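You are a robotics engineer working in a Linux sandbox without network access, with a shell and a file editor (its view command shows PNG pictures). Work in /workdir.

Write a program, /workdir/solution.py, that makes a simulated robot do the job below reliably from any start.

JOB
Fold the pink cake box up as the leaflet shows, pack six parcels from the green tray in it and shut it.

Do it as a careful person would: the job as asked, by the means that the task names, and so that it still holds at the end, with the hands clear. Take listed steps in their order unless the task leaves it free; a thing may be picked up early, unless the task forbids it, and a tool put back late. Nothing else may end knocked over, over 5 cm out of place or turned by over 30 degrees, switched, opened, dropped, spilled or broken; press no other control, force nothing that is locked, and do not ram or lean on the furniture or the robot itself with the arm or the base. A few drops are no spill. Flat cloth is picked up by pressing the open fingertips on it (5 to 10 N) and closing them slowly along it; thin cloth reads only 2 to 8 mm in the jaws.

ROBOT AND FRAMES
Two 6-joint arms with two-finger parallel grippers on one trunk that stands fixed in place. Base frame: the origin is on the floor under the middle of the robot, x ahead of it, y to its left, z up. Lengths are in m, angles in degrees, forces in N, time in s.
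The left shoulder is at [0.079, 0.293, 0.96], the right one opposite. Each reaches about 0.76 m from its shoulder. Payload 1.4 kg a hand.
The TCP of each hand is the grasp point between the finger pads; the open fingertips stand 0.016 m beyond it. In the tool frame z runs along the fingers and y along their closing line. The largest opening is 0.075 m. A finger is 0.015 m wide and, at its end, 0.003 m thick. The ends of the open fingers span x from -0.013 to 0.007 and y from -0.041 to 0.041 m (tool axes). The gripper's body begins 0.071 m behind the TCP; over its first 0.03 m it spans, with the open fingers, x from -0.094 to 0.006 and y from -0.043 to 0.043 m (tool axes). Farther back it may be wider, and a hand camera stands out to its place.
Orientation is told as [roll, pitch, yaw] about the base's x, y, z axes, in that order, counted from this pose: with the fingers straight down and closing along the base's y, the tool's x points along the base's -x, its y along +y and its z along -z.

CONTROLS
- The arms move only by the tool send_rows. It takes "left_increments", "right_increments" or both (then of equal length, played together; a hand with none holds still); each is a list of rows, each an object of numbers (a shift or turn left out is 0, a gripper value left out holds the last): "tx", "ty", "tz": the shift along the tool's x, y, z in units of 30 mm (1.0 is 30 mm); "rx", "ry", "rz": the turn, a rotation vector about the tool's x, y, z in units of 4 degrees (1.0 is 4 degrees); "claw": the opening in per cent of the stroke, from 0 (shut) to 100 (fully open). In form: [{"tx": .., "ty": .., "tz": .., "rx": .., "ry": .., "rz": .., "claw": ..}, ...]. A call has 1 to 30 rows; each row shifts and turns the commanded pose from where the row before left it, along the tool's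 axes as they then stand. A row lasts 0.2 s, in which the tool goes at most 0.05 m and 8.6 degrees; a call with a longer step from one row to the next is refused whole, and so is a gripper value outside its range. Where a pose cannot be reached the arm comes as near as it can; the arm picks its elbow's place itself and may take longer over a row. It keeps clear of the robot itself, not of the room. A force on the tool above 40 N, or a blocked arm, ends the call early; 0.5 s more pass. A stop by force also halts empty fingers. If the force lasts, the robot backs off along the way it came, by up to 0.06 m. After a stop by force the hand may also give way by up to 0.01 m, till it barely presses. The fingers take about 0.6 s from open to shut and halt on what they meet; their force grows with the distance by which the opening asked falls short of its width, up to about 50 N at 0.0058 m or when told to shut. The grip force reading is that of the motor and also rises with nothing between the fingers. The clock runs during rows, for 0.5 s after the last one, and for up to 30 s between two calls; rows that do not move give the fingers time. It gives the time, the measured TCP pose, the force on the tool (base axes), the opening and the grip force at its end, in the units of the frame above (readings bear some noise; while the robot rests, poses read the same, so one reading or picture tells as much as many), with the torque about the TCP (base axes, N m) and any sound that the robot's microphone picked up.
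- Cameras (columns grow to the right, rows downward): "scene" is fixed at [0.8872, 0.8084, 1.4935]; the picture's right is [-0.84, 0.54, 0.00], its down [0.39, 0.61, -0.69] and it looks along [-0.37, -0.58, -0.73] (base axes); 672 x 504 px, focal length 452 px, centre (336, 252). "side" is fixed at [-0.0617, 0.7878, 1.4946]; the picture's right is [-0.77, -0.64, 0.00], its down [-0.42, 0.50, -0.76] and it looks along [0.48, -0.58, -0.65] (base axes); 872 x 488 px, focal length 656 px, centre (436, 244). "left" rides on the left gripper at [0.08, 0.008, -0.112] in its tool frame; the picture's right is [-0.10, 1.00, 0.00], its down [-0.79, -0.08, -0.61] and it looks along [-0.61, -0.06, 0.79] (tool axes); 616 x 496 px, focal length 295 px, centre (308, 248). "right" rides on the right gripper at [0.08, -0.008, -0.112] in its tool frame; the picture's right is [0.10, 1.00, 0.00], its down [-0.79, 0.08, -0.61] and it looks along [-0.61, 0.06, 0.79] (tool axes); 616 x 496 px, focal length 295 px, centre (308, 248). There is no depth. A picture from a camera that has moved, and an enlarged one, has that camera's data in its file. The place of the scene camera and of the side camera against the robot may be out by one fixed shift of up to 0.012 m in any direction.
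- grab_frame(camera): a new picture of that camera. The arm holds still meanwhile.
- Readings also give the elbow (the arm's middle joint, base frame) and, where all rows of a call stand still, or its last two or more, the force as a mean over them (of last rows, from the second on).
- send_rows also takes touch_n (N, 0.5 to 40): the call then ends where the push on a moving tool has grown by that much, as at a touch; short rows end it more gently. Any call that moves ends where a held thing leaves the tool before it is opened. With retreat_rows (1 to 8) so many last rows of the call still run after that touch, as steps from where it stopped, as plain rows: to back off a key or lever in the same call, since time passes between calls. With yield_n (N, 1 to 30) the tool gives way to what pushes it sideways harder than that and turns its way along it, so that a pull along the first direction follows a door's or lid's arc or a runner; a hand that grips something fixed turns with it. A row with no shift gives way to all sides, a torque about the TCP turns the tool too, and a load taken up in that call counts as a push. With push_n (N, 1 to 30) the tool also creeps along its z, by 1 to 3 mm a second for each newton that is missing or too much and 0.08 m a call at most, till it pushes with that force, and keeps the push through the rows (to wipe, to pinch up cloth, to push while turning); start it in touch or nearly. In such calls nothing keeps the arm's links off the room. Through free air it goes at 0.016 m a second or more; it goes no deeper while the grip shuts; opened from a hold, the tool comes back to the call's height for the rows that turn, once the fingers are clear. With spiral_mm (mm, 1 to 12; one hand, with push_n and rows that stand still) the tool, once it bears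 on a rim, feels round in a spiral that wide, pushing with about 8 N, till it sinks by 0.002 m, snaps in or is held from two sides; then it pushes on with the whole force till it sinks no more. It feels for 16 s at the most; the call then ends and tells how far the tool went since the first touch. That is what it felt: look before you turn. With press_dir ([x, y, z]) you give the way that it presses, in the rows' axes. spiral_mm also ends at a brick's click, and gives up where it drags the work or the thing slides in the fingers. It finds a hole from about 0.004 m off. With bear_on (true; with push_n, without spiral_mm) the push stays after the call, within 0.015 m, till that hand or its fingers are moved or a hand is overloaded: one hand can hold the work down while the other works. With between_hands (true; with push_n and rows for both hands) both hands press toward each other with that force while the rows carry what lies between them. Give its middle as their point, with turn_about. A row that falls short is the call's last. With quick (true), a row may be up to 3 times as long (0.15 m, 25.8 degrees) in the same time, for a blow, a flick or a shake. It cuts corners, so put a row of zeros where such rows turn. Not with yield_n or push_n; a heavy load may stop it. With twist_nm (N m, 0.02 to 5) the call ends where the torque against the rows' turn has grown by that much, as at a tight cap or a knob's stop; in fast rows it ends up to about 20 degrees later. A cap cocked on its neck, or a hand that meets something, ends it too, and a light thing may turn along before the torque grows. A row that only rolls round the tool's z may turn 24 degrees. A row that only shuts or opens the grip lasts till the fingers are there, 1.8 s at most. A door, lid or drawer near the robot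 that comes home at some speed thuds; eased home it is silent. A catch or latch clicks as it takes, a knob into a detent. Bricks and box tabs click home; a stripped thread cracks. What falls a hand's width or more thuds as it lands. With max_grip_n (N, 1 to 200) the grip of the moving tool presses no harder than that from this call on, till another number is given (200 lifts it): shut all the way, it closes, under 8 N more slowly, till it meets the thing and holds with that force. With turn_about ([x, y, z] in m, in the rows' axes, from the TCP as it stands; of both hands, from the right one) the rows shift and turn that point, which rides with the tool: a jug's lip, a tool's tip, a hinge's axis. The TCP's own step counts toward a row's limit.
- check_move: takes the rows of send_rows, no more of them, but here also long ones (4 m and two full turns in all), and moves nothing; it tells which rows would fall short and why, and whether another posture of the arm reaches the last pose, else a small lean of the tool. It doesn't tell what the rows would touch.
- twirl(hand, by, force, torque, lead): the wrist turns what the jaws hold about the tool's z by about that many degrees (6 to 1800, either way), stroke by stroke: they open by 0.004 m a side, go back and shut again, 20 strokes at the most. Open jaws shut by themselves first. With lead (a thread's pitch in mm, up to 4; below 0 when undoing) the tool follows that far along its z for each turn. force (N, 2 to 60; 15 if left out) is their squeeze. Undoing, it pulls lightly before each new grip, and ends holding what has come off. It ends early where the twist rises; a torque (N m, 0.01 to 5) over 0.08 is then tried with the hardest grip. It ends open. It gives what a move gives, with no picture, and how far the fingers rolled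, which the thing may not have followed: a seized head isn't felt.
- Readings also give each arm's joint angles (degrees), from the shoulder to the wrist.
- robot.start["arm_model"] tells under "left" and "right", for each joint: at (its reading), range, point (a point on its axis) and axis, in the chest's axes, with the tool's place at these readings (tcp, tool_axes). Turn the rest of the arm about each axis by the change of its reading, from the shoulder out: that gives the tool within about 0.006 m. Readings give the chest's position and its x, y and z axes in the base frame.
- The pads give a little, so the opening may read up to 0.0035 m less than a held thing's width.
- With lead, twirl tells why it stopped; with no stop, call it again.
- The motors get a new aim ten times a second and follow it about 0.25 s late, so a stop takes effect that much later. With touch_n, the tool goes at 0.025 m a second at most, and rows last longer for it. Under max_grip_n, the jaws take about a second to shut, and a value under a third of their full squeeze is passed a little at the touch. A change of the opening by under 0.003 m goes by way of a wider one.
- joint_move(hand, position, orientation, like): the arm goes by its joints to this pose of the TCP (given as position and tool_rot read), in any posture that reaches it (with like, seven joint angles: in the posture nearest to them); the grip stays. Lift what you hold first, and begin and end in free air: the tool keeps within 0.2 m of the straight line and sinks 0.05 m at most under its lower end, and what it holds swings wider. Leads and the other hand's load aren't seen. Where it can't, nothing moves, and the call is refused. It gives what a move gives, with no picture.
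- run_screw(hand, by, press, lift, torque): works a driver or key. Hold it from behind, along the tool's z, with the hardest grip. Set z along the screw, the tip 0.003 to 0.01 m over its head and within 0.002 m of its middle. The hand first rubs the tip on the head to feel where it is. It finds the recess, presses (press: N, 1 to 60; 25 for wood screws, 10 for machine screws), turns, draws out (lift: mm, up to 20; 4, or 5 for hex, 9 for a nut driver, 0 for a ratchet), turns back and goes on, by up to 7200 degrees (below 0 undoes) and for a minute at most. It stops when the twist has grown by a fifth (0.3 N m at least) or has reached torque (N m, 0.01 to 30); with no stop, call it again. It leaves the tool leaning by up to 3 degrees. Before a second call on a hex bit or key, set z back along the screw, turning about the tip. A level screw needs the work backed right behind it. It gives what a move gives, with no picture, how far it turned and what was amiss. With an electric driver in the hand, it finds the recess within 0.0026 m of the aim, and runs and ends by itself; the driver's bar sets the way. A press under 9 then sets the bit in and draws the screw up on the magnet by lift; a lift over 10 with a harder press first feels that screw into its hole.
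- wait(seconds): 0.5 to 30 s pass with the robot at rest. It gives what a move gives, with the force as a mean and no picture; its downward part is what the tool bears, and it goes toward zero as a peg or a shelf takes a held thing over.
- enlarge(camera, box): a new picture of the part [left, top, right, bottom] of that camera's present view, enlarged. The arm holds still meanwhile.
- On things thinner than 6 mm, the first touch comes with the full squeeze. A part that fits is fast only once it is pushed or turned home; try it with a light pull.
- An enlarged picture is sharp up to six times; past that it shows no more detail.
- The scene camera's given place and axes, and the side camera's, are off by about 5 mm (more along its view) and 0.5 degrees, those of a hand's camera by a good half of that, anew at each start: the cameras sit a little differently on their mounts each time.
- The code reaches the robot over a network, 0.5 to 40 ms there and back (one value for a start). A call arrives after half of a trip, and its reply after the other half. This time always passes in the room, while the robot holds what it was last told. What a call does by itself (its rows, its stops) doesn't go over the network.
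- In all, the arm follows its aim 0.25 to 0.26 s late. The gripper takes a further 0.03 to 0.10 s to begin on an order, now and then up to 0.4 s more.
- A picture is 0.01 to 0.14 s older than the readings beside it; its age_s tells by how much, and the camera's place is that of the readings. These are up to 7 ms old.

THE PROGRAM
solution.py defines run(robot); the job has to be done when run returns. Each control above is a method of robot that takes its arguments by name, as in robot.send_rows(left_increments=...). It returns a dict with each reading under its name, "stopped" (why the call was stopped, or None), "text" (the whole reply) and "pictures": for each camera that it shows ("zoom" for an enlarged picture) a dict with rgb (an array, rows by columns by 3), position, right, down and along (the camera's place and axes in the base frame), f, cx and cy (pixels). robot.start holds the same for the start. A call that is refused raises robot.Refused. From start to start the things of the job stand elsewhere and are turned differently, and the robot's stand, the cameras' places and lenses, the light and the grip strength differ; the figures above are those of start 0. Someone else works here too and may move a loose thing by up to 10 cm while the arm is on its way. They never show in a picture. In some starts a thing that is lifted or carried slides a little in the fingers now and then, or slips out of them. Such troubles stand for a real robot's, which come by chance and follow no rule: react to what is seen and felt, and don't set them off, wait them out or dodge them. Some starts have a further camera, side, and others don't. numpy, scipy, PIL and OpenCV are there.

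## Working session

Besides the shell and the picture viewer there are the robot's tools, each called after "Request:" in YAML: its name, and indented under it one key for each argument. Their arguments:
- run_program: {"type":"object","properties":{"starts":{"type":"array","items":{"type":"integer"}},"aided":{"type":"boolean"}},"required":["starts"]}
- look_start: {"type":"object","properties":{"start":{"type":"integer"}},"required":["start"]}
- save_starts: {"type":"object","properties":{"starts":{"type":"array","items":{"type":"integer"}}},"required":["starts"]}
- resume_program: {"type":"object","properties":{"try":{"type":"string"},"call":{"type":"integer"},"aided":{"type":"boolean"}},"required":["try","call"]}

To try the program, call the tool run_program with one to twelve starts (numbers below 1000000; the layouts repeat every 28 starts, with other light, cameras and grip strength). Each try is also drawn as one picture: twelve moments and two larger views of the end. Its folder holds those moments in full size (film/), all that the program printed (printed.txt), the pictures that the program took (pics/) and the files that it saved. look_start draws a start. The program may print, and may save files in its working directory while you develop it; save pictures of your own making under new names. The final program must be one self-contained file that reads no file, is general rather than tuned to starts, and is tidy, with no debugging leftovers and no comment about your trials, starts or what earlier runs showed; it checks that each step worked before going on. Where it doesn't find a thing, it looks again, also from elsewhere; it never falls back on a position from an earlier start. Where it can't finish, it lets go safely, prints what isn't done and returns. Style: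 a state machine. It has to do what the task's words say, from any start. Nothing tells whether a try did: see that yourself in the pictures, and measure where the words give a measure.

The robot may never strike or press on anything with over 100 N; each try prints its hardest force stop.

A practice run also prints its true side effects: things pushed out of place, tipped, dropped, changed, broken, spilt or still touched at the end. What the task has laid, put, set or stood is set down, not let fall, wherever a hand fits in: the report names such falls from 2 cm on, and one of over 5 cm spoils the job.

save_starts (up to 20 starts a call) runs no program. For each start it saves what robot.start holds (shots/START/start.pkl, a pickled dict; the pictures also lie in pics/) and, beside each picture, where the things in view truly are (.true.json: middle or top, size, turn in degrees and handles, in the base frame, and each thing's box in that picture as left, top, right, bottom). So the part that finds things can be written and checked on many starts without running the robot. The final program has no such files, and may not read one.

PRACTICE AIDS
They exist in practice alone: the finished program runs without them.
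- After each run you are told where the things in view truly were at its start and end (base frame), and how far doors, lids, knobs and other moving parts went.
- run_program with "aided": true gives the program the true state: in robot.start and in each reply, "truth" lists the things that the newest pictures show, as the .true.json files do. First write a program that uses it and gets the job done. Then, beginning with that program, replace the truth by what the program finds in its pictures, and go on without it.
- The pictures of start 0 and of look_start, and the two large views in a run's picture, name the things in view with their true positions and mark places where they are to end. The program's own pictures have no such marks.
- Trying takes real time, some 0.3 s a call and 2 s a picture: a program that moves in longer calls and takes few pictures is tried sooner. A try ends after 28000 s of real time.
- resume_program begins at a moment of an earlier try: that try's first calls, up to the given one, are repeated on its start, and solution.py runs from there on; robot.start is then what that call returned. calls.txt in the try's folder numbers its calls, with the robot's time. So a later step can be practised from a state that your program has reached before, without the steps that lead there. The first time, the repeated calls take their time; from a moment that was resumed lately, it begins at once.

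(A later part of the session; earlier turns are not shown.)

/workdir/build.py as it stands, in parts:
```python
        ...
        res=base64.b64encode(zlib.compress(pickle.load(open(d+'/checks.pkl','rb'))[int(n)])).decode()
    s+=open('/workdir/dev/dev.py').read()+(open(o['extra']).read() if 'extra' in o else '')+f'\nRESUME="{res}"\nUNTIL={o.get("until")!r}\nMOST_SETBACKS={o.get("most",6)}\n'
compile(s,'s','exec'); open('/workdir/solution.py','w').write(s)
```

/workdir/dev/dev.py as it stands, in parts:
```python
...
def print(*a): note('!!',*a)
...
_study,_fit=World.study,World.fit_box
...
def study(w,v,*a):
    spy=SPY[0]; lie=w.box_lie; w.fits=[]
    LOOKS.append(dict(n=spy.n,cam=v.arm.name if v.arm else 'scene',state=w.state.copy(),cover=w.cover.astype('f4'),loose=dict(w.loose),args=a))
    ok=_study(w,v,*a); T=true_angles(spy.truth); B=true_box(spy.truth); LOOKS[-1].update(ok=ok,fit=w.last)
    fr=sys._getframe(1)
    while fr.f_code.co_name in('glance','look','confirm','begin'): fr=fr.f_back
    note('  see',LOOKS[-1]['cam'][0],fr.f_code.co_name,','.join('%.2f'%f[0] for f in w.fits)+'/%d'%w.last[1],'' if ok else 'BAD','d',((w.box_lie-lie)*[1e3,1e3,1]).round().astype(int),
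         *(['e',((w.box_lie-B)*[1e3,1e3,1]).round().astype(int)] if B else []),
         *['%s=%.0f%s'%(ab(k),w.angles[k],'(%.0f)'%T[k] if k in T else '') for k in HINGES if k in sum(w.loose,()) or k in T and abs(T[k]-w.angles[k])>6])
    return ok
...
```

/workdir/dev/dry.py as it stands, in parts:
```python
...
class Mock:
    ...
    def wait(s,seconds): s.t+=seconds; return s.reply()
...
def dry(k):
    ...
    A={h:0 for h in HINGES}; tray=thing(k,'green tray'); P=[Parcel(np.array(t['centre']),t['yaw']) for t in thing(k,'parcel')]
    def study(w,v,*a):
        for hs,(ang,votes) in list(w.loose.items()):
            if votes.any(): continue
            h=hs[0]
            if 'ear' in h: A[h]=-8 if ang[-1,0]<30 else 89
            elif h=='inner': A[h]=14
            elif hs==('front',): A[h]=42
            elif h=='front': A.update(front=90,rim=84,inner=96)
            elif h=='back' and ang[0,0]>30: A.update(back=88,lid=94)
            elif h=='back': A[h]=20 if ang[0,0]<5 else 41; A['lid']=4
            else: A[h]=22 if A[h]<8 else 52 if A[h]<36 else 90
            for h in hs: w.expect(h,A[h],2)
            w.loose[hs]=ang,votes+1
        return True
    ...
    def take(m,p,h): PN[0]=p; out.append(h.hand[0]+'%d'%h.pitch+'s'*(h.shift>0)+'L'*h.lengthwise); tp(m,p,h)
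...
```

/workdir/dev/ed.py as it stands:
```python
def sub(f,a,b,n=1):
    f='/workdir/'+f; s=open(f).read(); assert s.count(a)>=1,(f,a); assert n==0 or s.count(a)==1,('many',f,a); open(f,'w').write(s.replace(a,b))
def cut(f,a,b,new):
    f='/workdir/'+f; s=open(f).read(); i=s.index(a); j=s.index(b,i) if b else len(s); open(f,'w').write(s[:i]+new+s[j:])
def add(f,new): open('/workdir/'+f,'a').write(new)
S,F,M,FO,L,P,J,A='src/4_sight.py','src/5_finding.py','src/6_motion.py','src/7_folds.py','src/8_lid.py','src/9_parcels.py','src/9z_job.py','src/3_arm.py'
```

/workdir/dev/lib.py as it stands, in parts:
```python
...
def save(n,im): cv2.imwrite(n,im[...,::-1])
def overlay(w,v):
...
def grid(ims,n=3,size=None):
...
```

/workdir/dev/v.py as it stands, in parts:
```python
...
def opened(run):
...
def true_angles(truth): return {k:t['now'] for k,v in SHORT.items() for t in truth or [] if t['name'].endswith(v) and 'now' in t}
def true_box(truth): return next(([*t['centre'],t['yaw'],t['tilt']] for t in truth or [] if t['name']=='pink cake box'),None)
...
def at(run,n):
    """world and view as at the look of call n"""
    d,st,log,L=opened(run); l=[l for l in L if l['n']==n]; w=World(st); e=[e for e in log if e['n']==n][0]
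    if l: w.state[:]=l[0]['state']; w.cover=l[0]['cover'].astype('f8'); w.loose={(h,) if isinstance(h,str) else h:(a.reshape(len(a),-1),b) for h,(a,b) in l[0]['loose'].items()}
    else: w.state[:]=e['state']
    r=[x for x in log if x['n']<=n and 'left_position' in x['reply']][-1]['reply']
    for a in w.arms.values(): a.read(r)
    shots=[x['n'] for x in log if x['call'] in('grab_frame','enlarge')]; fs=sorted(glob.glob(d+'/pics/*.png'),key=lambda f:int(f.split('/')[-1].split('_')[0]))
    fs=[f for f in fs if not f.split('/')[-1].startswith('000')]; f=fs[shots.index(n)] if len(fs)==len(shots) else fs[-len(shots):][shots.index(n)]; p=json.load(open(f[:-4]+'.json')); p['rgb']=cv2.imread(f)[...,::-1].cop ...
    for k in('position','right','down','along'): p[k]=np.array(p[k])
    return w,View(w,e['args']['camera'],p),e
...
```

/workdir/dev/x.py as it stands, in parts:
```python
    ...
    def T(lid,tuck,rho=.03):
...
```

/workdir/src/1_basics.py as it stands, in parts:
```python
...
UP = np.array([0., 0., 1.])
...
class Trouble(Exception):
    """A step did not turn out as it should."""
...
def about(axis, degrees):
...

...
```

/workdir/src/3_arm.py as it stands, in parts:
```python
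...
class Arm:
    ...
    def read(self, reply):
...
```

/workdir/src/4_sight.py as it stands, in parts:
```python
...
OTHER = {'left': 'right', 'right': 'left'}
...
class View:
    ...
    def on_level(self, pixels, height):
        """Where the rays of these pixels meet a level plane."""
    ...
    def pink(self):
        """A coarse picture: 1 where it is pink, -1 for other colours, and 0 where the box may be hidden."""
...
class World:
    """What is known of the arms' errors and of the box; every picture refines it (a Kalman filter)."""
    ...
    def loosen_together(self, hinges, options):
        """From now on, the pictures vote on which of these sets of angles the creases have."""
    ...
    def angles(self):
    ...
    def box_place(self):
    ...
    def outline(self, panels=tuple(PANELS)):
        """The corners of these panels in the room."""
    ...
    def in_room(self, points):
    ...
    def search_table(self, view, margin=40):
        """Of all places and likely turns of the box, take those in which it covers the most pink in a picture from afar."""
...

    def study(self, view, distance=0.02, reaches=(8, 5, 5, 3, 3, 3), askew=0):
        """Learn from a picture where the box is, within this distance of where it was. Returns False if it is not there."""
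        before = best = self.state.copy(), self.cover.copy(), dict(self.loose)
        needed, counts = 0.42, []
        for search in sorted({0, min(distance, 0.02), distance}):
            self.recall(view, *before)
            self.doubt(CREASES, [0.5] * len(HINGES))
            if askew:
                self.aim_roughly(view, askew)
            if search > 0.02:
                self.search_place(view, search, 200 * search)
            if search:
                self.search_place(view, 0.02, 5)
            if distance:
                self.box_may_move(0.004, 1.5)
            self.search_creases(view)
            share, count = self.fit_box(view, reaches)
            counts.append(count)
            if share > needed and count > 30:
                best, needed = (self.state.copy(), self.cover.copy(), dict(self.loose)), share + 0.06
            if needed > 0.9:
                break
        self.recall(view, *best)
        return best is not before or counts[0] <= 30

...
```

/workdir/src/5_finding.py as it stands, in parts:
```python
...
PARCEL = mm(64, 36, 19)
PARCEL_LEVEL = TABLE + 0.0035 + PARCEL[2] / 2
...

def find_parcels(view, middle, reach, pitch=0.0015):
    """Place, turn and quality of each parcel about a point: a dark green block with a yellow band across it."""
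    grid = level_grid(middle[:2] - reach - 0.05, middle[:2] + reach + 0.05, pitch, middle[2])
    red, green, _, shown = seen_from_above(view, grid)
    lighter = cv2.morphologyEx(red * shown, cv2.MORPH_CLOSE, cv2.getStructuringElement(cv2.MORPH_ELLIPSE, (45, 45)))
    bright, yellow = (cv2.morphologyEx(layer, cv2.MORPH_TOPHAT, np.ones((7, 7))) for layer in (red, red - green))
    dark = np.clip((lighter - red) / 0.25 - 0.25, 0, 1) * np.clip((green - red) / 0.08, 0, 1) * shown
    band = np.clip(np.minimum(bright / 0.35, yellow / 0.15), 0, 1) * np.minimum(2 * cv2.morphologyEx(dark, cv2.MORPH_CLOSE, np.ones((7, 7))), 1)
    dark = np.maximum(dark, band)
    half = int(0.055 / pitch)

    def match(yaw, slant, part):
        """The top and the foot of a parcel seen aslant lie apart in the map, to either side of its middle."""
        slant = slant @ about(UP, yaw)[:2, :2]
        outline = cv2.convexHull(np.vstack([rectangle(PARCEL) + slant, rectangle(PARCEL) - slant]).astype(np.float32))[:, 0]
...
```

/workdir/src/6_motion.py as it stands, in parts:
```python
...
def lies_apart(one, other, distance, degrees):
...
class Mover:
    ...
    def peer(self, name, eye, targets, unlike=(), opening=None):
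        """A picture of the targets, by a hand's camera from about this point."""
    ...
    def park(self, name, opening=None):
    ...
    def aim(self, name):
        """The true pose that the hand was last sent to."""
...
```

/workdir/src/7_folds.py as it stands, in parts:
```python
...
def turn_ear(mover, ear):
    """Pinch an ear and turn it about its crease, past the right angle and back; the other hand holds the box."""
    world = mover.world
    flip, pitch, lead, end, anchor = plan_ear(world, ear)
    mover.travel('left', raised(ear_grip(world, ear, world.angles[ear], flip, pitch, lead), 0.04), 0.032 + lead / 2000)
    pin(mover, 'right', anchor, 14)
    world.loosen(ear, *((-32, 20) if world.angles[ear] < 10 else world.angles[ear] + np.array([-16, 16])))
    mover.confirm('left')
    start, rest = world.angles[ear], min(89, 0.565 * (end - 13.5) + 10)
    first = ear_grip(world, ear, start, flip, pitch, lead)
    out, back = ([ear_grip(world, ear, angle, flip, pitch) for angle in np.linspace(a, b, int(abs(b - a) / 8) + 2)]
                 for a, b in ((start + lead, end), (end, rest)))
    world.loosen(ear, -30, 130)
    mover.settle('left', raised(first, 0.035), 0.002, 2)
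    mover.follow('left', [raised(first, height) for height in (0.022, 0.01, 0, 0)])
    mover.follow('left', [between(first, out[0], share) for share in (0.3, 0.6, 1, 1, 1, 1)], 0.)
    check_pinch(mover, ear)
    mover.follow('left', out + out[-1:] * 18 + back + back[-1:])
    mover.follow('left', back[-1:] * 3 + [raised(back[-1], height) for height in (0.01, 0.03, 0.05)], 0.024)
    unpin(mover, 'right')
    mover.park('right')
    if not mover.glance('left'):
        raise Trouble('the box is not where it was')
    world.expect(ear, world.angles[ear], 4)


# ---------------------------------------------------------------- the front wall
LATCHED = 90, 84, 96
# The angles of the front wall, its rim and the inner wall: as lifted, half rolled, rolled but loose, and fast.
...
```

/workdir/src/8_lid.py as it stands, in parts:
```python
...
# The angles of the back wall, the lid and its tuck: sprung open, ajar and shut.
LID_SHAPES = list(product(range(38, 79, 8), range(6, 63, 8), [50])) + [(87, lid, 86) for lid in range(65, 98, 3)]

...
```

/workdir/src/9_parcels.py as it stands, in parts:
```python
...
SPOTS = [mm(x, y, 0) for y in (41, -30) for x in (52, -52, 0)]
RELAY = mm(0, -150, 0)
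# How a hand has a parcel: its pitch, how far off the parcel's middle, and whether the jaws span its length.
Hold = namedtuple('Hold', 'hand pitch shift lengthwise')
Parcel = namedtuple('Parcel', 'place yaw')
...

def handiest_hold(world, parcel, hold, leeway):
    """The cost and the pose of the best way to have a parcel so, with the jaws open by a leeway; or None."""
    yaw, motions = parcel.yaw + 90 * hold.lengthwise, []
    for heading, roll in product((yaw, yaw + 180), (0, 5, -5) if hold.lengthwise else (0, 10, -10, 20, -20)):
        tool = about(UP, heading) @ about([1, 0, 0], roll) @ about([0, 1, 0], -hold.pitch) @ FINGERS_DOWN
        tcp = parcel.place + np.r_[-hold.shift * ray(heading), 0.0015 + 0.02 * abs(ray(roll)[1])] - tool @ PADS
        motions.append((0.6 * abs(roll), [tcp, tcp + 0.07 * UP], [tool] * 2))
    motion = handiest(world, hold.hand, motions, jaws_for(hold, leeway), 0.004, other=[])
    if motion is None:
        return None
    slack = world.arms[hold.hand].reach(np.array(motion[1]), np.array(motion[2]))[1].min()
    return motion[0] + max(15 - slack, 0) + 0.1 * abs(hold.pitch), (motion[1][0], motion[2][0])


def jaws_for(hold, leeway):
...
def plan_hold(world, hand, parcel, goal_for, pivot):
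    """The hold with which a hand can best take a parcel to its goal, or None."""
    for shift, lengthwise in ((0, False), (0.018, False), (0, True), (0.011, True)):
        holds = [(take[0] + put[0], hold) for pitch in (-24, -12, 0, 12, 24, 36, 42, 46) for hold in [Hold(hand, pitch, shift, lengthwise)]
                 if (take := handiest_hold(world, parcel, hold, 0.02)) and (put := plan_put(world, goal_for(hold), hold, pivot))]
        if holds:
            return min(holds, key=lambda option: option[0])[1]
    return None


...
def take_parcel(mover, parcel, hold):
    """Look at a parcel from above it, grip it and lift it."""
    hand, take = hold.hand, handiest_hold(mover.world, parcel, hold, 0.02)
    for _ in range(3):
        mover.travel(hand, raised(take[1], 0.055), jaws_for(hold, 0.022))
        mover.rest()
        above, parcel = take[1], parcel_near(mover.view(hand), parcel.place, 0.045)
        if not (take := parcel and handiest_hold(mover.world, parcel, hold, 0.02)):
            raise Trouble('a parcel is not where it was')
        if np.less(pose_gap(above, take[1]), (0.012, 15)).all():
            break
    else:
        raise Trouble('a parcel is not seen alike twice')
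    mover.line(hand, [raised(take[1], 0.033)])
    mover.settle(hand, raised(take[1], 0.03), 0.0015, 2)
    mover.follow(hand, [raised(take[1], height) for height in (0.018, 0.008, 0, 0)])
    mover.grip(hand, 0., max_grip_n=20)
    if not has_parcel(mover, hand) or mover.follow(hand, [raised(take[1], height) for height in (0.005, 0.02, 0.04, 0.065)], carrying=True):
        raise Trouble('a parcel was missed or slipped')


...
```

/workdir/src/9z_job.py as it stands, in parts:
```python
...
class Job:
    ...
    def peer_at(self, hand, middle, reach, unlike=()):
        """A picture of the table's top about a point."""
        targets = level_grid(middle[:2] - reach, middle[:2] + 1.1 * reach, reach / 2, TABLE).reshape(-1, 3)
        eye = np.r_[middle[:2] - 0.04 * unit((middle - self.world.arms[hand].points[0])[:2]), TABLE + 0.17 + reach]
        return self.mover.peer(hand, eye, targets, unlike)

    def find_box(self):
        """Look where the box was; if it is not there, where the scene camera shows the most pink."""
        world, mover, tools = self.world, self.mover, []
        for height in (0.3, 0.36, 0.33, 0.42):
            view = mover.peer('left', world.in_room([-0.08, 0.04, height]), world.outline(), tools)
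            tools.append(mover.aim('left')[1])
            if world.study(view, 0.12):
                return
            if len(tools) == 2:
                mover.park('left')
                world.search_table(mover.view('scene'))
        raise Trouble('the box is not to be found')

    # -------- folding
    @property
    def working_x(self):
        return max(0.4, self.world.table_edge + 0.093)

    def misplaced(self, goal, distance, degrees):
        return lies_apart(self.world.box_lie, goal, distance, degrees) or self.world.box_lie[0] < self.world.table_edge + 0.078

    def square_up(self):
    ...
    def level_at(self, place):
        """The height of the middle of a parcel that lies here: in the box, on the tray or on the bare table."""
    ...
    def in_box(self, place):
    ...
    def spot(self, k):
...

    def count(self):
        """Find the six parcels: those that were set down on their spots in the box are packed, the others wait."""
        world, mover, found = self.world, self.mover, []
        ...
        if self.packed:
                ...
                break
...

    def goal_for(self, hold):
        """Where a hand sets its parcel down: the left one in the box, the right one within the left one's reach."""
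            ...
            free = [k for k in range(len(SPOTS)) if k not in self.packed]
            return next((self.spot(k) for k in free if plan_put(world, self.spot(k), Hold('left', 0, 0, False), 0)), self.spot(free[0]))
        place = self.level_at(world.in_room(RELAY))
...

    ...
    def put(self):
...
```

```bash
cd /workdir && cat > /tmp/t4.py <<'EOF'
__name__='x'
exec(open('/workdir/dev/v.py').read())
NEW=list(product(range(38, 79, 8), range(6, 63, 8), (55,85))) + [(87, lid, 86) for lid in range(65, 98, 3)]
ims=[]
for run,n in (('073_start31',792),('073_start31',795),('073_start31',798),('073_start31',803),('073_start32',837),('073_start33',832),('073_start43',1082),('073_start38',807),('073_start53',807)):
    w,v,e=at(run,n); T=true_angles(e['reply'].get('truth')); B=true_box(e['reply'].get('truth'))
    w.loosen_together(('back','lid','tuck'),NEW); t=time.time()
    fits=[]; _f=World.fit_box
    w.fit_box=lambda v,r:(fits.append(_f(w,v,r)),fits[-1])[1]
    ok=w.study(v,0.12)
    o,vt=w.loose[('back','lid','tuck')]; shut=o[:,0]+o[:,1]>=176
    print(run,n,ok,np.array(fits)[:,0],{k:(round(w.angles[k]),T.get(k)) for k in('back','lid','tuck')},'votes shut %.0f open %.0f'%(vt[shut].max(),vt[~shut].max()),'%.1fs'%(time.time()-t))
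    ims.append(overlay(w,v))
save('/tmp/a.png',grid(ims[:6],3))
EOF
timeout 500 python3 /tmp/t4.py
```

```text
073_start31 792 True [0.39 0.62 0.27] {'back': (69, None), 'lid': (59, 60.5), 'tuck': (85, 101.0)} votes shut -56 open 0 0.6s
073_start31 795 True [0.58 0.9 ] {'back': (54, 52.4), 'lid': (54, 56.9), 'tuck': (85, 92.6)} votes shut -90 open 0 0.4s
073_start31 798 True [0.41 0.79 0.75] {'back': (54, None), 'lid': (58, 57.8), 'tuck': (86, 92.5)} votes shut -145 open 0 0.6s
073_start31 803 True [0.82 0.86 0.81] {'back': (57, 57.4), 'lid': (60, 60.2), 'tuck': (86, 92.5)} votes shut -100 open 0 0.6s
073_start32 837 True [0.83 0.75 0.75] {'back': (88, None), 'lid': (91, 94.6), 'tuck': (86, 85.2)} votes shut 0 open -13 0.6s
073_start33 832 True [0.77 0.76 0.76] {'back': (88, None), 'lid': (89, 93.9), 'tuck': (86, 86.0)} votes shut 0 open -11 0.6s
073_start43 1082 True [0.76 0.75 0.74] {'back': (89, None), 'lid': (91, 92.2), 'tuck': (86, 87.9)} votes shut 0 open -11 0.6s
073_start38 807 True [0.74 0.77 0.77] {'back': (88, None), 'lid': (89, 90.4), 'tuck': (86, 88.8)} votes shut -4 open 0 0.6s
073_start53 807 True [0.71 0.7  0.73] {'back': (87, None), 'lid': (90, 94.7), 'tuck': (86, 85.0)} votes shut 0 open -8 0.6s
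```

View /tmp/a.png

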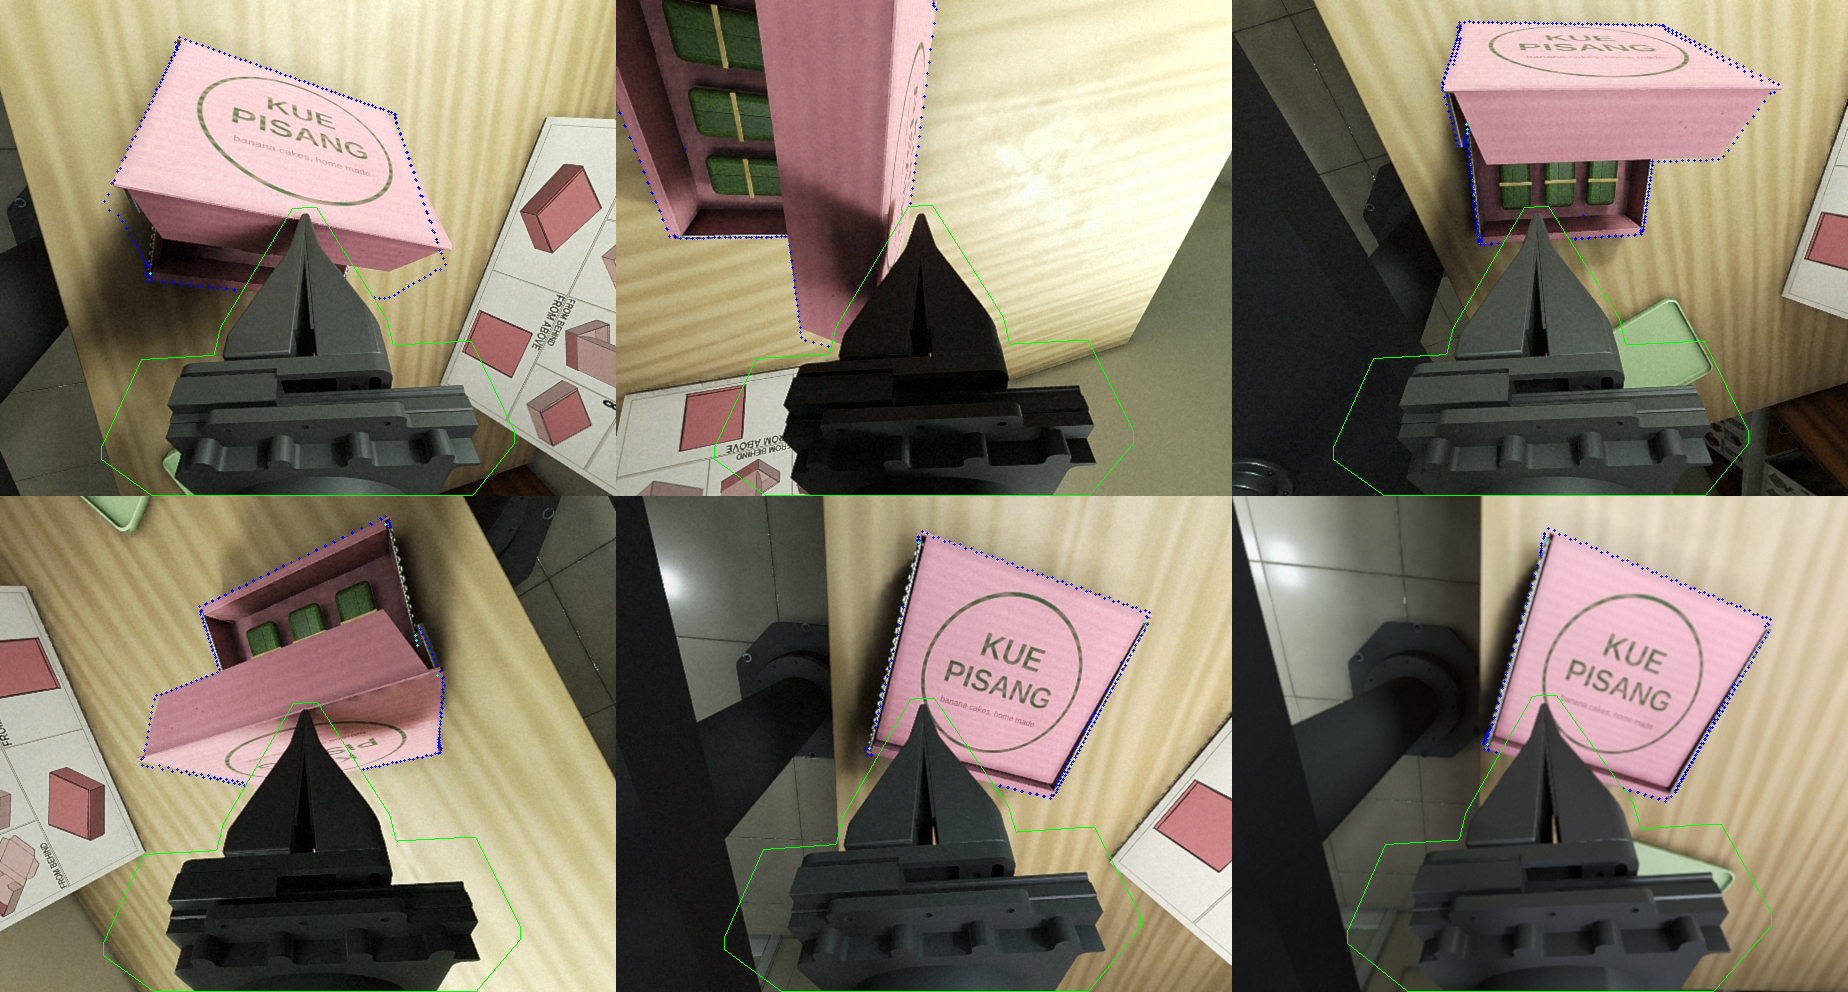

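```bash
cd /workdir && cat > /tmp/p4.py <<'EOF'
exec(open('/workdir/dev/ed.py').read())
sub(L,"range(6, 63, 8), [50]))","range(6, 63, 8), (55, 85)))")
sub(S,"def study(self, view, distance=0.02, reaches=(8, 5, 5, 3, 3, 3), askew=0):","def study(self, view, distance=0.02, reaches=(8, 5, 5, 3, 3, 3), askew=0, needed=0.42):")
sub(S,"        needed, counts = 0.42, []\n","        counts = []\n")
sub(M,"""            raise Trouble('the box is not where it was')
        if self.world.loose:
            self.world.study(""","""            raise Trouble('the box is not where it was')
        self.second_opinion()

    def second_opinion(self):
        if self.world.loose:
            self.world.study(""")
cut(J,"    def find_box(self):","    # -------- folding",'''    def find_box(self):
        """Look where the box was; if it is not there, where the scene camera shows the most pink."""
        world, mover, lie, tools = self.world, self.mover, self.world.box_lie, []
        for height in (0.37, 0.4, 0.34, 0.42):
            view = mover.peer('left', world.in_room([-0.08, 0.04, height]), world.outline(), tools)
            tools.append(mover.aim('left')[1])
            if world.study(view, 0.12, needed=0.6):
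                return mover.second_opinion()
            if len(tools) == 2:
                mover.park('left')
                world.search_table(mover.view('scene'))
                if lies_apart(lie, world.box_lie, 0.25, 90):
                    world.box_lie = lie
        world.box_lie = lie
        raise Trouble('the box is not to be found')

''')
cut(J,"    def count(self):","    def goal_for(",'''    def sort_out(self, sightings):
        """The packed spots at which a parcel is seen; and the other parcels, the surest first, each with whether it is sure."""
        seen = {k for k in self.packed if any(np.linalg.norm(place - self.spot(k).place) < 0.018 for place, _, _ in sightings)}
        known, others = [self.spot(k) for k in seen], []
        for place, yaw, quality in sorted(sightings, key=lambda sighting: -sighting[2]):
            if all(np.linalg.norm(place - parcel.place) > 0.025 for parcel in known):
                free = not any(overlaps(place, parcel) for parcel in known)
                others.append((Parcel(self.level_at(place), yaw), quality * free))
                known += [others[-1][0]] * free
        return seen, [(parcel, quality > 0.85) for parcel, quality in sorted(others, key=lambda other: -other[1])]

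    def count(self):
        """Find the six parcels: those that were set down on their spots in the box are packed, the others wait."""
        world, mover, sightings = self.world, self.mover, []
        places = [('right', self.tray[0], 0.15), ('right', (2 * self.tray[0] + world.in_room(RELAY)) / 3, 0.2),
                  ('left', world.in_room(RELAY / 2), 0.15), ('left', world.box_place, 0.08)]
        if self.packed:
            places.insert(0, places.pop())
        tools = {'left': [], 'right': []}
        for hand, middle, reach in places * 2:
            mover.park(OTHER[hand])
            view = self.peer_at(hand, middle, reach, tools[hand])
            tools[hand].append(mover.aim(hand)[1])
            sightings += find_parcels(view, np.r_[middle[:2], PARCEL_LEVEL], reach + 0.06)
            seen, others = self.sort_out(sightings)
            sure = sum(is_sure for _, is_sure in others)
            if len(seen) + sure >= len(SPOTS):
                break
        self.packed -= set(list(self.packed - seen)[:max(len(self.packed) + sure - len(SPOTS), 0)])
        self.waiting = [parcel for parcel, _ in others[:len(SPOTS) - len(self.packed)]]
        if len(self.packed) == len(SPOTS):
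            return 'shut'
        if not self.waiting:
            raise Trouble('a parcel is not to be found')
        return 'take'

''')
sub(P,"""# How a hand has a parcel: its pitch, how far off the parcel's middle, and whether the jaws span its length.
Hold = namedtuple('Hold', 'hand pitch shift lengthwise')""","""# How a hand has a parcel: its pitch, how far off the parcel's middle, whether the jaws span its length,
# and by how much more they are opened to take it.
Hold = namedtuple('Hold', 'hand pitch shift lengthwise leeway', defaults=(0, 0, False, 0.022))""")
sub(P,"""def handiest_hold(""","""def overlaps(place, parcel):
    return (np.abs((place - parcel.place) @ about(UP, parcel.yaw))[:2] < 0.8 * PARCEL[:2] - [0.006, 0]).all()


def handiest_hold(""")
sub(P,"""    for shift, lengthwise in ((0, False), (0.018, False), (0, True), (0.011, True)):
        holds = [(take[0] + put[0], hold) for pitch in (-24, -12, 0, 12, 24, 36, 42, 46) for hold in [Hold(hand, pitch, shift, lengthwise)]
                 if (take := handiest_hold(world, parcel, hold, 0.02)) and""","""    for manner in ((0, False, 0.022), (0.018, False, 0.022), (0, False, 0.012), (0, True, 0.012), (0.011, True, 0.012)):
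        holds = [(take[0] + put[0], hold) for pitch in (-24, -12, 0, 12, 24, 36, 42, 46) for hold in [Hold(hand, pitch, *manner)]
                 if (take := handiest_hold(world, parcel, hold, hold.leeway)) and""")
sub(P,"handiest_hold(mover.world, parcel, hold, 0.02)\n    for","handiest_hold(mover.world, parcel, hold, hold.leeway)\n    for")
sub(P,"jaws_for(hold, 0.022))","jaws_for(hold, hold.leeway))")
sub(P,"(take := parcel and handiest_hold(mover.world, parcel, hold, 0.02))","(take := parcel and handiest_hold(mover.world, parcel, hold, hold.leeway - 0.006))")
sub(J,"Hold('left', 0, 0, False), 0)","Hold('left'), 0)")
sub('dev/dev.py',"def study(w,v,*a):","def study(w,v,*a,**kw):")
sub('dev/dev.py',"ok=_study(w,v,*a);","ok=_study(w,v,*a,**kw);")
sub('dev/dev.py',"in('glance','look','confirm','begin')","in('glance','look','confirm','begin','second_opinion')")
sub('dev/dry.py',"def study(w,v,*a):","def study(w,v,*a,**kw):")
EOF
python3 /tmp/p4.py; grep -ln "find_parcels" dev/*.py; grep -n "STATE count\|STATE take\|STATE put\|STATE shut\|!!" runs/073_start46/log.txt | tail -32 | cut -c1-110
```

```text
dev/dry.py
dev/t5.py
174:755 STATE take t=1284 [402 215  -9] far=89 fw=88 rim=87 inn=92 bac=40 ffe=90 nbe=89 fbe=90
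175:765 STATE put t=1303 [402 215  -9] nea=91 nw=90 fw=88 bac=40 nbe=89 tuc=66
177:773 STATE take t=1313 [404 215 -10] far=89 nw=90 rim=87 inn=92 fro=89 nfe=90 ffe=90 tuc=66
178:782 STATE put t=1331 [404 215 -10] nea=91 far=89 rim=87 inn=92 fro=89 nfe=90 ffe=90 fbe=90
180:791 STATE take t=1342 [402 216 -10] nea=91 nw=90 rim=87 inn=92 bac=40 nfe=90 nbe=89 fbe=90
181:801 STATE put t=1361 [402 216 -10] nea=91 nw=90 fw=88 bac=40 nbe=89 tuc=66
183:809 STATE take t=1372 [404 215 -10] far=89 nw=90 rim=87 inn=92 fro=89 nfe=90 ffe=90 tuc=66
184:818 STATE put t=1389 [404 215 -10] nea=91 far=89 rim=87 inn=92 fro=89 nfe=90 ffe=90 fbe=90
186:827 STATE take t=1400 [402 215 -10] nea=91 far=89 rim=87 inn=92 fro=89 bac=40 nbe=89 fbe=90
187:837 STATE put t=1419 [402 215 -10] nea=91 nw=90 fw=88 bac=40 nbe=89 tuc=66
189:846 STATE take t=1431 [404 216 -10] far=89 nw=90 rim=87 inn=92 fro=89 nfe=90 ffe=90 tuc=66
190:855 STATE put t=1449 [404 216 -10] nea=91 far=89 rim=87 inn=92 fro=89 nfe=90 ffe=90 fbe=90
192:864 STATE take t=1464 [403 217  -9] far=89 rim=87 inn=92 fro=89 bac=40 nfe=90 ffe=90 fbe=90
193:874 STATE put t=1481 [403 217  -9] nea=91 nw=90 fw=88 bac=40 nbe=89 tuc=66
195:882 STATE take t=1492 [404 215 -10] far=89 nw=90 rim=87 inn=92 fro=89 nfe=90 ffe=90 tuc=66
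196:891 STATE put t=1510 [404 215 -10] nea=91 far=89 rim=87 inn=92 fro=89 nfe=90 ffe=90 fbe=90
198:900 STATE take t=1525 [402 217  -9] nea=91 far=89 rim=87 inn=92 fro=89 nfe=90 ffe=90 nbe=89
199:910 STATE put t=1541 [402 217  -9] nea=91 nw=90 fw=88 bac=40 nbe=89 tuc=66
201:918 STATE take t=1553 [404 215 -10] far=89 nw=90 rim=87 inn=92 fro=89 nfe=90 ffe=90 tuc=66
202:927 STATE put t=1570 [404 215 -10] nea=91 far=89 rim=87 inn=92 fro=89 nfe=90 ffe=90 fbe=90
204:937 STATE count t=1586 [403 218  -9] nea=91 far=89 rim=87 inn=92 fro=89 nfe=90 ffe=90 fbe=90
205:952 STATE take t=1617 [403 218  -9] nea=91 far=89 rim=87 inn=92 fro=89 nfe=90 ffe=90 nbe=89
206:956 !! Trying to pack the parcels: a parcel is not where it was
209:961 STATE count t=1634 [402 216  -9] nea=91 nw=90 fw=88 rim=87 bac=40 nbe=89 fbe=90
210:979 STATE take t=1670 [402 216  -9] nea=91 far=89 rim=87 inn=92 fro=89 nfe=90 ffe=90 fbe=90
211:982 !! Trying to pack the parcels: a parcel is not where it was
214:987 STATE count t=1685 [402 216  -9] nea=91 nw=90 fw=88 rim=87 bac=40 nbe=89 fbe=90
215:1005 STATE take t=1720 [402 216  -9] nea=91 far=89 rim=87 inn=92 fro=89 nfe=90 ffe=90 fbe=90
216:1008 !! Trying to pack the parcels: a parcel is not where it was
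219:1013 STATE count t=1735 [402 216  -9] nea=91 nw=90 fw=88 rim=87 bac=40 nbe=89 fbe=90
220:1031 STATE take t=1771 [402 216  -9] nea=91 far=89 rim=87 inn=92 fro=89 nfe=90 ffe=90 fbe=90
221:1034 !! Trying to pack the parcels: a parcel is not where it was
```

```bash
cd /workdir && cat > /tmp/t5.py <<'EOF'
__name__='x'
exec(open('/workdir/dev/v.py').read())
src=open('/workdir/src/5_finding.py').read()
old=find_parcels
i=src.index('def find_parcels')
s=src[i:].replace("""    lighter = cv2.morphologyEx(red * shown, cv2.MORPH_CLOSE, cv2.getStructuringElement(cv2.MORPH_ELLIPSE, (45, 45)))
""","""    lighter, redder = (cv2.morphologyEx((layer + 1) * shown, cv2.MORPH_CLOSE, cv2.getStructuringElement(cv2.MORPH_ELLIPSE, (45, 45))) - 1 - layer
                       for layer in (red, red - green))
""").replace("np.clip((lighter - red) / 0.25 - 0.25, 0, 1) * np.clip((green - red) / 0.08, 0, 1)","np.clip(np.maximum(lighter / 0.25 - 0.25, redder / 0.2 - 1), 0, 1) * np.clip((green - red) / 0.08, 0, 1)")
exec(s); new=find_parcels
ims=[]
for dd in sorted(glob.glob('/workdir/runs/073*')):
    run=dd.split('/')[-1]; d,st,log,L=opened(run); c=0
    for e in log:
        if e['call']=='grab_frame' and 'count' in [x[0] for x in e['where']] and e['args']['camera']=='left':
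            try: w,v,_=at(run,e['n'])
            except Exception as x: continue
            c+=1
            if c>3: break
            f=lambda F:' '.join('(%d,%d)%.2f'%(*(w.in_box(p)[:2]*1e3),q) for p,y,q in sorted(F(v,np.r_[w.box_place[:2],PARCEL_LEVEL],.14),key=lambda s:(round(w.in_box(s[0])[1]*14),w.in_box(s[0])[0])))
            print(run[9:],e['n'],'old',f(old)); print('       new',f(new)); 
            if run.endswith('46'): ims.append(v.rgb)
save('/tmp/a.png',grid(ims[:3],3))
EOF
timeout 500 python3 /tmp/t5.py
```

```text
31 599 old (-49,41)1.32 (0,40)1.20
       new (-49,41)1.33 (0,40)1.20 (54,47)0.77
31 611 old (-50,43)1.29 (1,42)1.25 (52,49)1.17
       new (-50,43)1.29 (1,42)1.26 (52,49)1.19
31 630 old (-49,41)1.32 (0,40)1.19
       new (-49,41)1.32 (0,40)1.20 (54,47)0.70
32 594 old (50,40)1.19
       new (50,40)1.19
32 672 old (-50,42)1.31 (50,40)1.20
       new (-50,42)1.31 (50,40)1.20
32 684 old (3,-155)1.27
       new (3,-155)1.27
33 684 old (-51,42)1.27 (0,40)0.89 (51,37)1.08
       new (-51,42)1.29 (0,40)1.08 (51,37)1.14
33 696 old (-51,41)1.21
       new (-51,41)1.27
33 791 old (-54,-31)1.26 (-2,-32)1.25 (48,35)1.02 (50,-29)0.77 (-53,42)1.29 (0,40)1.16
       new (-54,-31)1.28 (-2,-32)1.29 (48,35)0.99 (50,-29)0.96 (-53,42)1.29 (0,40)1.16
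38 631 old (-49,40)1.31 (51,37)1.11
       new (-49,40)1.31 (51,37)1.15
38 769 old (-51,-31)1.23 (-2,-30)1.07 (48,-30)1.03 (-48,39)0.80 (49,36)0.92
       new (-51,-31)1.27 (-2,-30)1.23 (48,-30)1.15 (-48,39)0.84 (-1,38)0.84 (49,36)1.09
38 781 old (-51,-29)1.24 (-49,40)1.20 (-1,39)1.14 (50,38)1.06
       new (-51,-29)1.29 (-4,-29)1.07 (49,-30)0.95 (-49,40)1.21 (-1,39)1.22 (50,38)1.12
43 1042 old (-54,-32)1.25 (-3,-30)1.12 (45,-31)0.72 (-52,37)1.26 (-2,37)1.22
       new (-54,-32)1.26 (-3,-30)1.24 (45,-31)1.05 (-52,37)1.27 (-2,37)1.22 (53,37)0.87
43 1054 old (-53,-30)1.24 (-1,-28)0.98 (48,-31)0.85 (-52,37)1.21 (-1,36)1.19 (50,37)1.07
       new (-53,-30)1.26 (-1,-28)1.17 (46,-31)1.14 (-52,37)1.21 (-2,37)1.20 (49,38)1.15
43 1057 old (-53,-30)1.25 (-1,-29)1.22 (46,-29)1.02 (-52,37)1.07 (-2,37)1.04 (49,38)0.97
       new (-53,-30)1.25 (-1,-29)1.23 (46,-29)1.04 (-52,37)1.19 (-2,37)1.21 (49,38)1.16
46 713 old 
       new 
46 716 old 
       new 
46 940 old (-52,-30)1.19 (49,5)0.92 (-51,39)1.29 (-1,39)1.17
       new (-52,-30)1.24 (0,-28)1.10 (49,4)1.07 (-51,39)1.29 (-1,39)1.20
49 1061 old 
       new 
49 1064 old 
       new 
49 1267 old (-54,-33)1.26 (-2,-33)1.13 (46,-33)0.98 (-51,40)1.28 (-1,40)1.20 (49,37)0.89
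       new (-54,-33)1.26 (-2,-33)1.32 (45,-33)1.09 (-51,40)1.28 (-1,40)1.23 (49,37)0.89
53 634 old 
       new 
53 637 old 
       new 
53 772 old (-52,-31)1.27 (-2,-33)1.19 (46,-30)1.16 (-52,41)1.32 (0,38)1.26
       new (-52,-31)1.30 (-2,-33)1.30 (46,-30)1.18 (-52,41)1.32 (0,38)1.26
```

View /tmp/a.png

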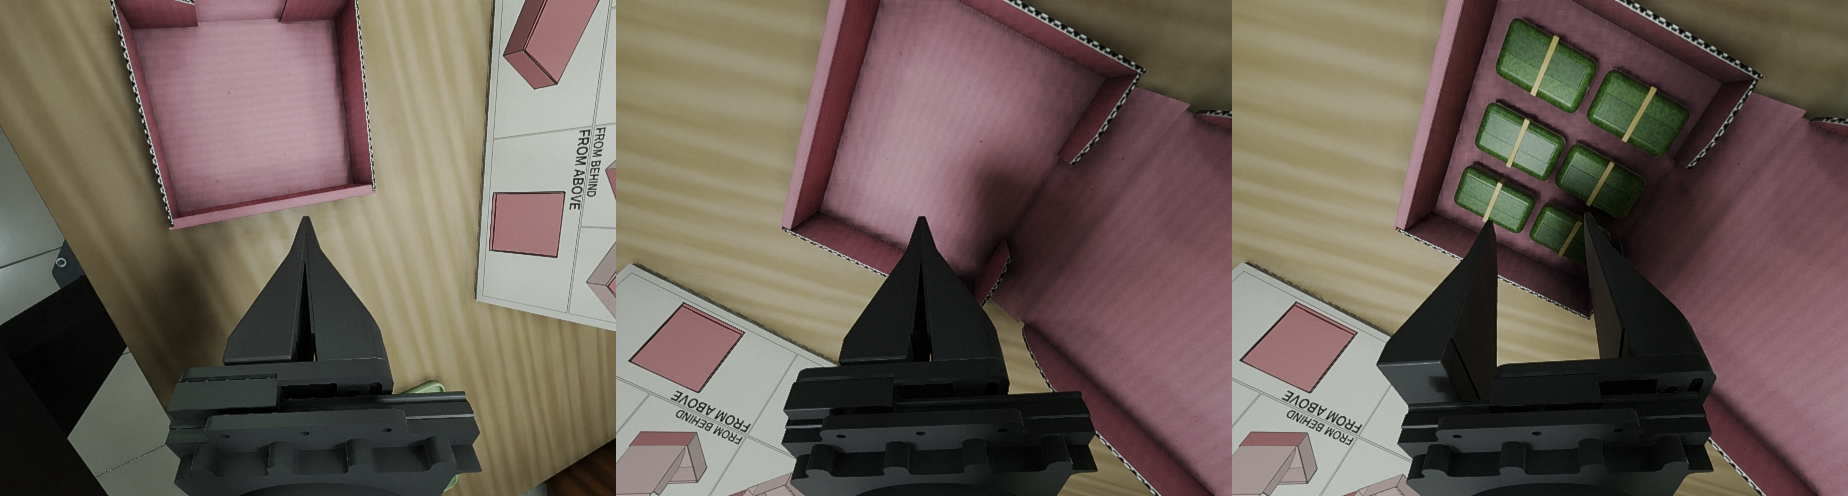

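```bash
cd /workdir && cat > /tmp/p5.py <<'EOF'
exec(open('/workdir/dev/ed.py').read())
sub(F,"""    lighter = cv2.morphologyEx(red * shown, cv2.MORPH_CLOSE, cv2.getStructuringElement(cv2.MORPH_ELLIPSE, (45, 45)))
""","""    disc = cv2.getStructuringElement(cv2.MORPH_ELLIPSE, (45, 45))
    darker, greener = (cv2.morphologyEx((layer + 1) * shown, cv2.MORPH_CLOSE, disc) - 1 - layer for layer in (red, red - green))
""")
sub(F,"np.clip((lighter - red) / 0.25 - 0.25, 0, 1)","np.clip(np.maximum(darker / 0.25 - 0.25, greener / 0.2 - 1), 0, 1)")
cut(J,"    def sort_out(self","    def count(self):",'''    def sort_out(self, sightings):
        """The packed spots at which a parcel is seen; and the other parcels, the surest first, each with whether it is sure."""
        seen, others = set(), []
        for place, yaw, quality in sorted(sightings, key=lambda sighting: -sighting[2]):
            there = {k for k in self.packed if np.linalg.norm(place - self.spot(k).place) < 0.018}
            seen |= there
            if not there and all(np.linalg.norm(place - parcel.place) > 0.025 for parcel, _ in others):
                free = not any(overlaps(place, parcel) for parcel in [*map(self.spot, self.packed), *(parcel for parcel, _ in others)])
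                others.append((Parcel(self.level_at(place), yaw), quality * free))
        return seen, [(parcel, quality > 0.85) for parcel, quality in sorted(others, key=lambda other: -other[1])]

''')
sub(J,"return self.mover.peer(hand, eye, targets, unlike)","return self.mover.peer(hand, eye, targets, unlike, 0.)")
EOF
python3 /tmp/p5.py; cat dev/t5.py; cat > /tmp/t6.py <<'EOF'
__name__='x'
exec(open('/workdir/dev/v.py').read())
# tray views by the right hand: old vs new
import types
ns={}; exec(''.join(open(f).read() for f in sorted(glob.glob('/workdir/bak/src_073/*.py'))),ns); old=ns['find_parcels']
for dd in sorted(glob.glob('/workdir/runs/073*')):
    run=dd.split('/')[-1]; d,st,log,L=opened(run); c=0
    for e in log:
        if e['call']=='grab_frame' and 'count' in [x[0] for x in e['where']] and e['args']['camera']=='right':
            try: w,v,_=at(run,e['n'])
            except Exception as x: continue
            c+=1
            if c>2: break
            mid=v.on_level(v.centre-[0,80],PARCEL_LEVEL)
            f=lambda F:' '.join('(%d,%d)%.2f'%(*(p[:2]*1e3),q) for p,y,q in sorted(F(v,mid,.22),key=lambda s:s[0][0]))
            print(run[9:],e['n'],'old',f(old)); print('       new',f(find_parcels)); 
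EOF
timeout 500 python3 /tmp/t6.py
```

```text
exec(open('/workdir/dev/lib.py').read())
ims=[]
for k in range(28):
    st=start(k); w=World(st); V={c:View(w,c,p) for c,p in st['pictures'].items()}; vs=[V[c] for c in ('scene','left','right')]
    p,y,q=find_blank(vs); b=thing(k,'pink cake box')[0]; tp,ty,tq=find_tray(vs); P=thing(k,'parcel')
    c=np.mean([t['centre'] for t in P],0)
    o='%2d edge %s %s'%(k,*[np.round(find_table_edge(u,p) or 0,3) for u in ([V['scene']],[V['scene'],V['side']],)])
    v=V['right']; t0=time.time(); F=find_parcels(v,tp,.17); o+=' %.1fs '%(time.time()-t0)+' '.join('%.2f'%f[2] for f in F); print(o)
    g=level_grid(tp[:2]-.17,tp[:2]+.17,.0015,PARCEL_LEVEL); im=sample(v.rgb,v.project(g)); im[~v.shows(g.reshape(-1,3)).reshape(g.shape[:2])]//=4
    for pl,yw,q in F: cv2.polylines(im,[((rectangle(PARCEL)@about(UP,yw)[:2,:2].T+pl[:2]-g[0,0,:2])/.0015)[:,::-1].round().astype('i4')],True,(255,0,0) if q>.8 else (0,0,255))
    cv2.putText(im,f'{k}',(3,16),0,.5,(255,255,0),1); ims.append(im)
save('pics/a.png',grid(ims,7,(227,227)))
31 492 old (308,-151)0.98 (380,-127)0.94 (408,-215)1.21 (450,-103)0.99 (480,-191)1.10
       new (308,-151)0.98 (380,-127)0.94 (408,-215)1.21 (450,-103)0.99 (480,-191)1.10
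31 496 old (308,-153)0.80 (339,-241)0.98 (381,-129)0.95 (411,-217)1.01 (453,-105)0.96 (483,-193)1.05
       new (308,-153)0.80 (339,-241)0.98 (381,-129)0.95 (411,-217)1.01 (453,-105)0.96 (483,-193)1.05
32 538 old (384,-363)1.10 (450,-261)1.03 (462,-354)1.05 (528,-252)1.08 (539,-346)1.16
       new (384,-363)1.10 (450,-261)1.03 (462,-354)1.05 (528,-252)1.08 (539,-346)1.14
32 542 old (376,-269)1.09
       new (376,-269)1.09
33 545 old (446,-176)1.11 (467,-103)1.11 (489,-28)1.04 (558,-124)1.02 (578,-55)1.13
       new (446,-176)1.11 (467,-103)1.11 (489,-28)1.04 (558,-124)1.02 (578,-55)1.13
33 549 old (443,-173)1.00 (464,-101)1.05 (485,-26)0.89 (526,-191)0.79 (554,-128)1.18 (575,-53)1.14
       new (443,-173)1.00 (464,-101)1.05 (485,-26)0.89 (526,-191)0.79 (554,-128)1.18 (575,-53)1.14
38 525 old (408,-153)1.10 (474,-87)1.03 (515,-259)1.09 (528,-141)0.98 (581,-195)1.07
       new (408,-153)1.10 (474,-87)1.03 (515,-259)1.09 (528,-141)0.98 (581,-195)1.07
38 529 old (410,-154)1.05 (461,-205)1.04 (474,-85)0.98 (515,-259)1.19 (527,-139)1.02 (579,-191)1.13
       new (410,-154)1.05 (461,-205)1.04 (474,-85)0.98 (515,-259)1.19 (527,-139)1.02 (579,-191)1.13
43 822 old (321,-195)1.11 (389,-158)1.07 (434,-240)1.14 (455,-120)1.04 (501,-201)1.21
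       new (321,-195)1.11 (389,-158)1.07 (434,-240)1.14 (455,-120)1.04 (501,-201)1.20
43 826 old (322,-192)1.15 (368,-271)1.06 (391,-153)1.07 (436,-234)1.08 (457,-115)1.07 (503,-196)1.14
       new (322,-192)1.15 (368,-271)1.06 (391,-153)1.07 (436,-234)1.08 (457,-115)1.07 (503,-196)1.13
46 705 old (307,-304)1.22 (313,-211)1.26 (463,-313)0.72 (467,-220)1.26
       new (307,-304)1.21 (313,-211)1.26 (463,-313)0.72 (467,-220)1.26
46 709 old (310,-306)1.23 (316,-213)1.21 (388,-312)1.11 (394,-218)1.17 (472,-224)1.25
       new (310,-306)1.23 (316,-213)1.20 (388,-312)1.11 (394,-218)1.17 (472,-224)1.25
49 1053 old (382,-188)1.09 (394,-95)1.04 (455,-200)1.16 (530,-213)1.16 (547,-120)1.19
       new (382,-188)1.09 (394,-95)1.04 (455,-200)1.16 (530,-213)1.15 (547,-120)1.19
49 1057 old (374,-187)1.08 (394,-96)1.13 (545,-121)1.17
       new (374,-187)1.08 (394,-96)1.13 (545,-121)1.17
53 626 old (283,-152)1.18 (286,-76)1.19 (376,-155)1.08 (379,-79)1.11
       new (283,-152)1.16 (286,-76)1.18 (376,-154)1.08 (379,-79)1.11
53 629 old (282,-151)1.07 (284,-73)1.15 (374,-153)1.10 (378,-76)1.02
       new (282,-151)1.07 (284,-73)1.15 (374,-153)1.10 (378,-76)1.02
```

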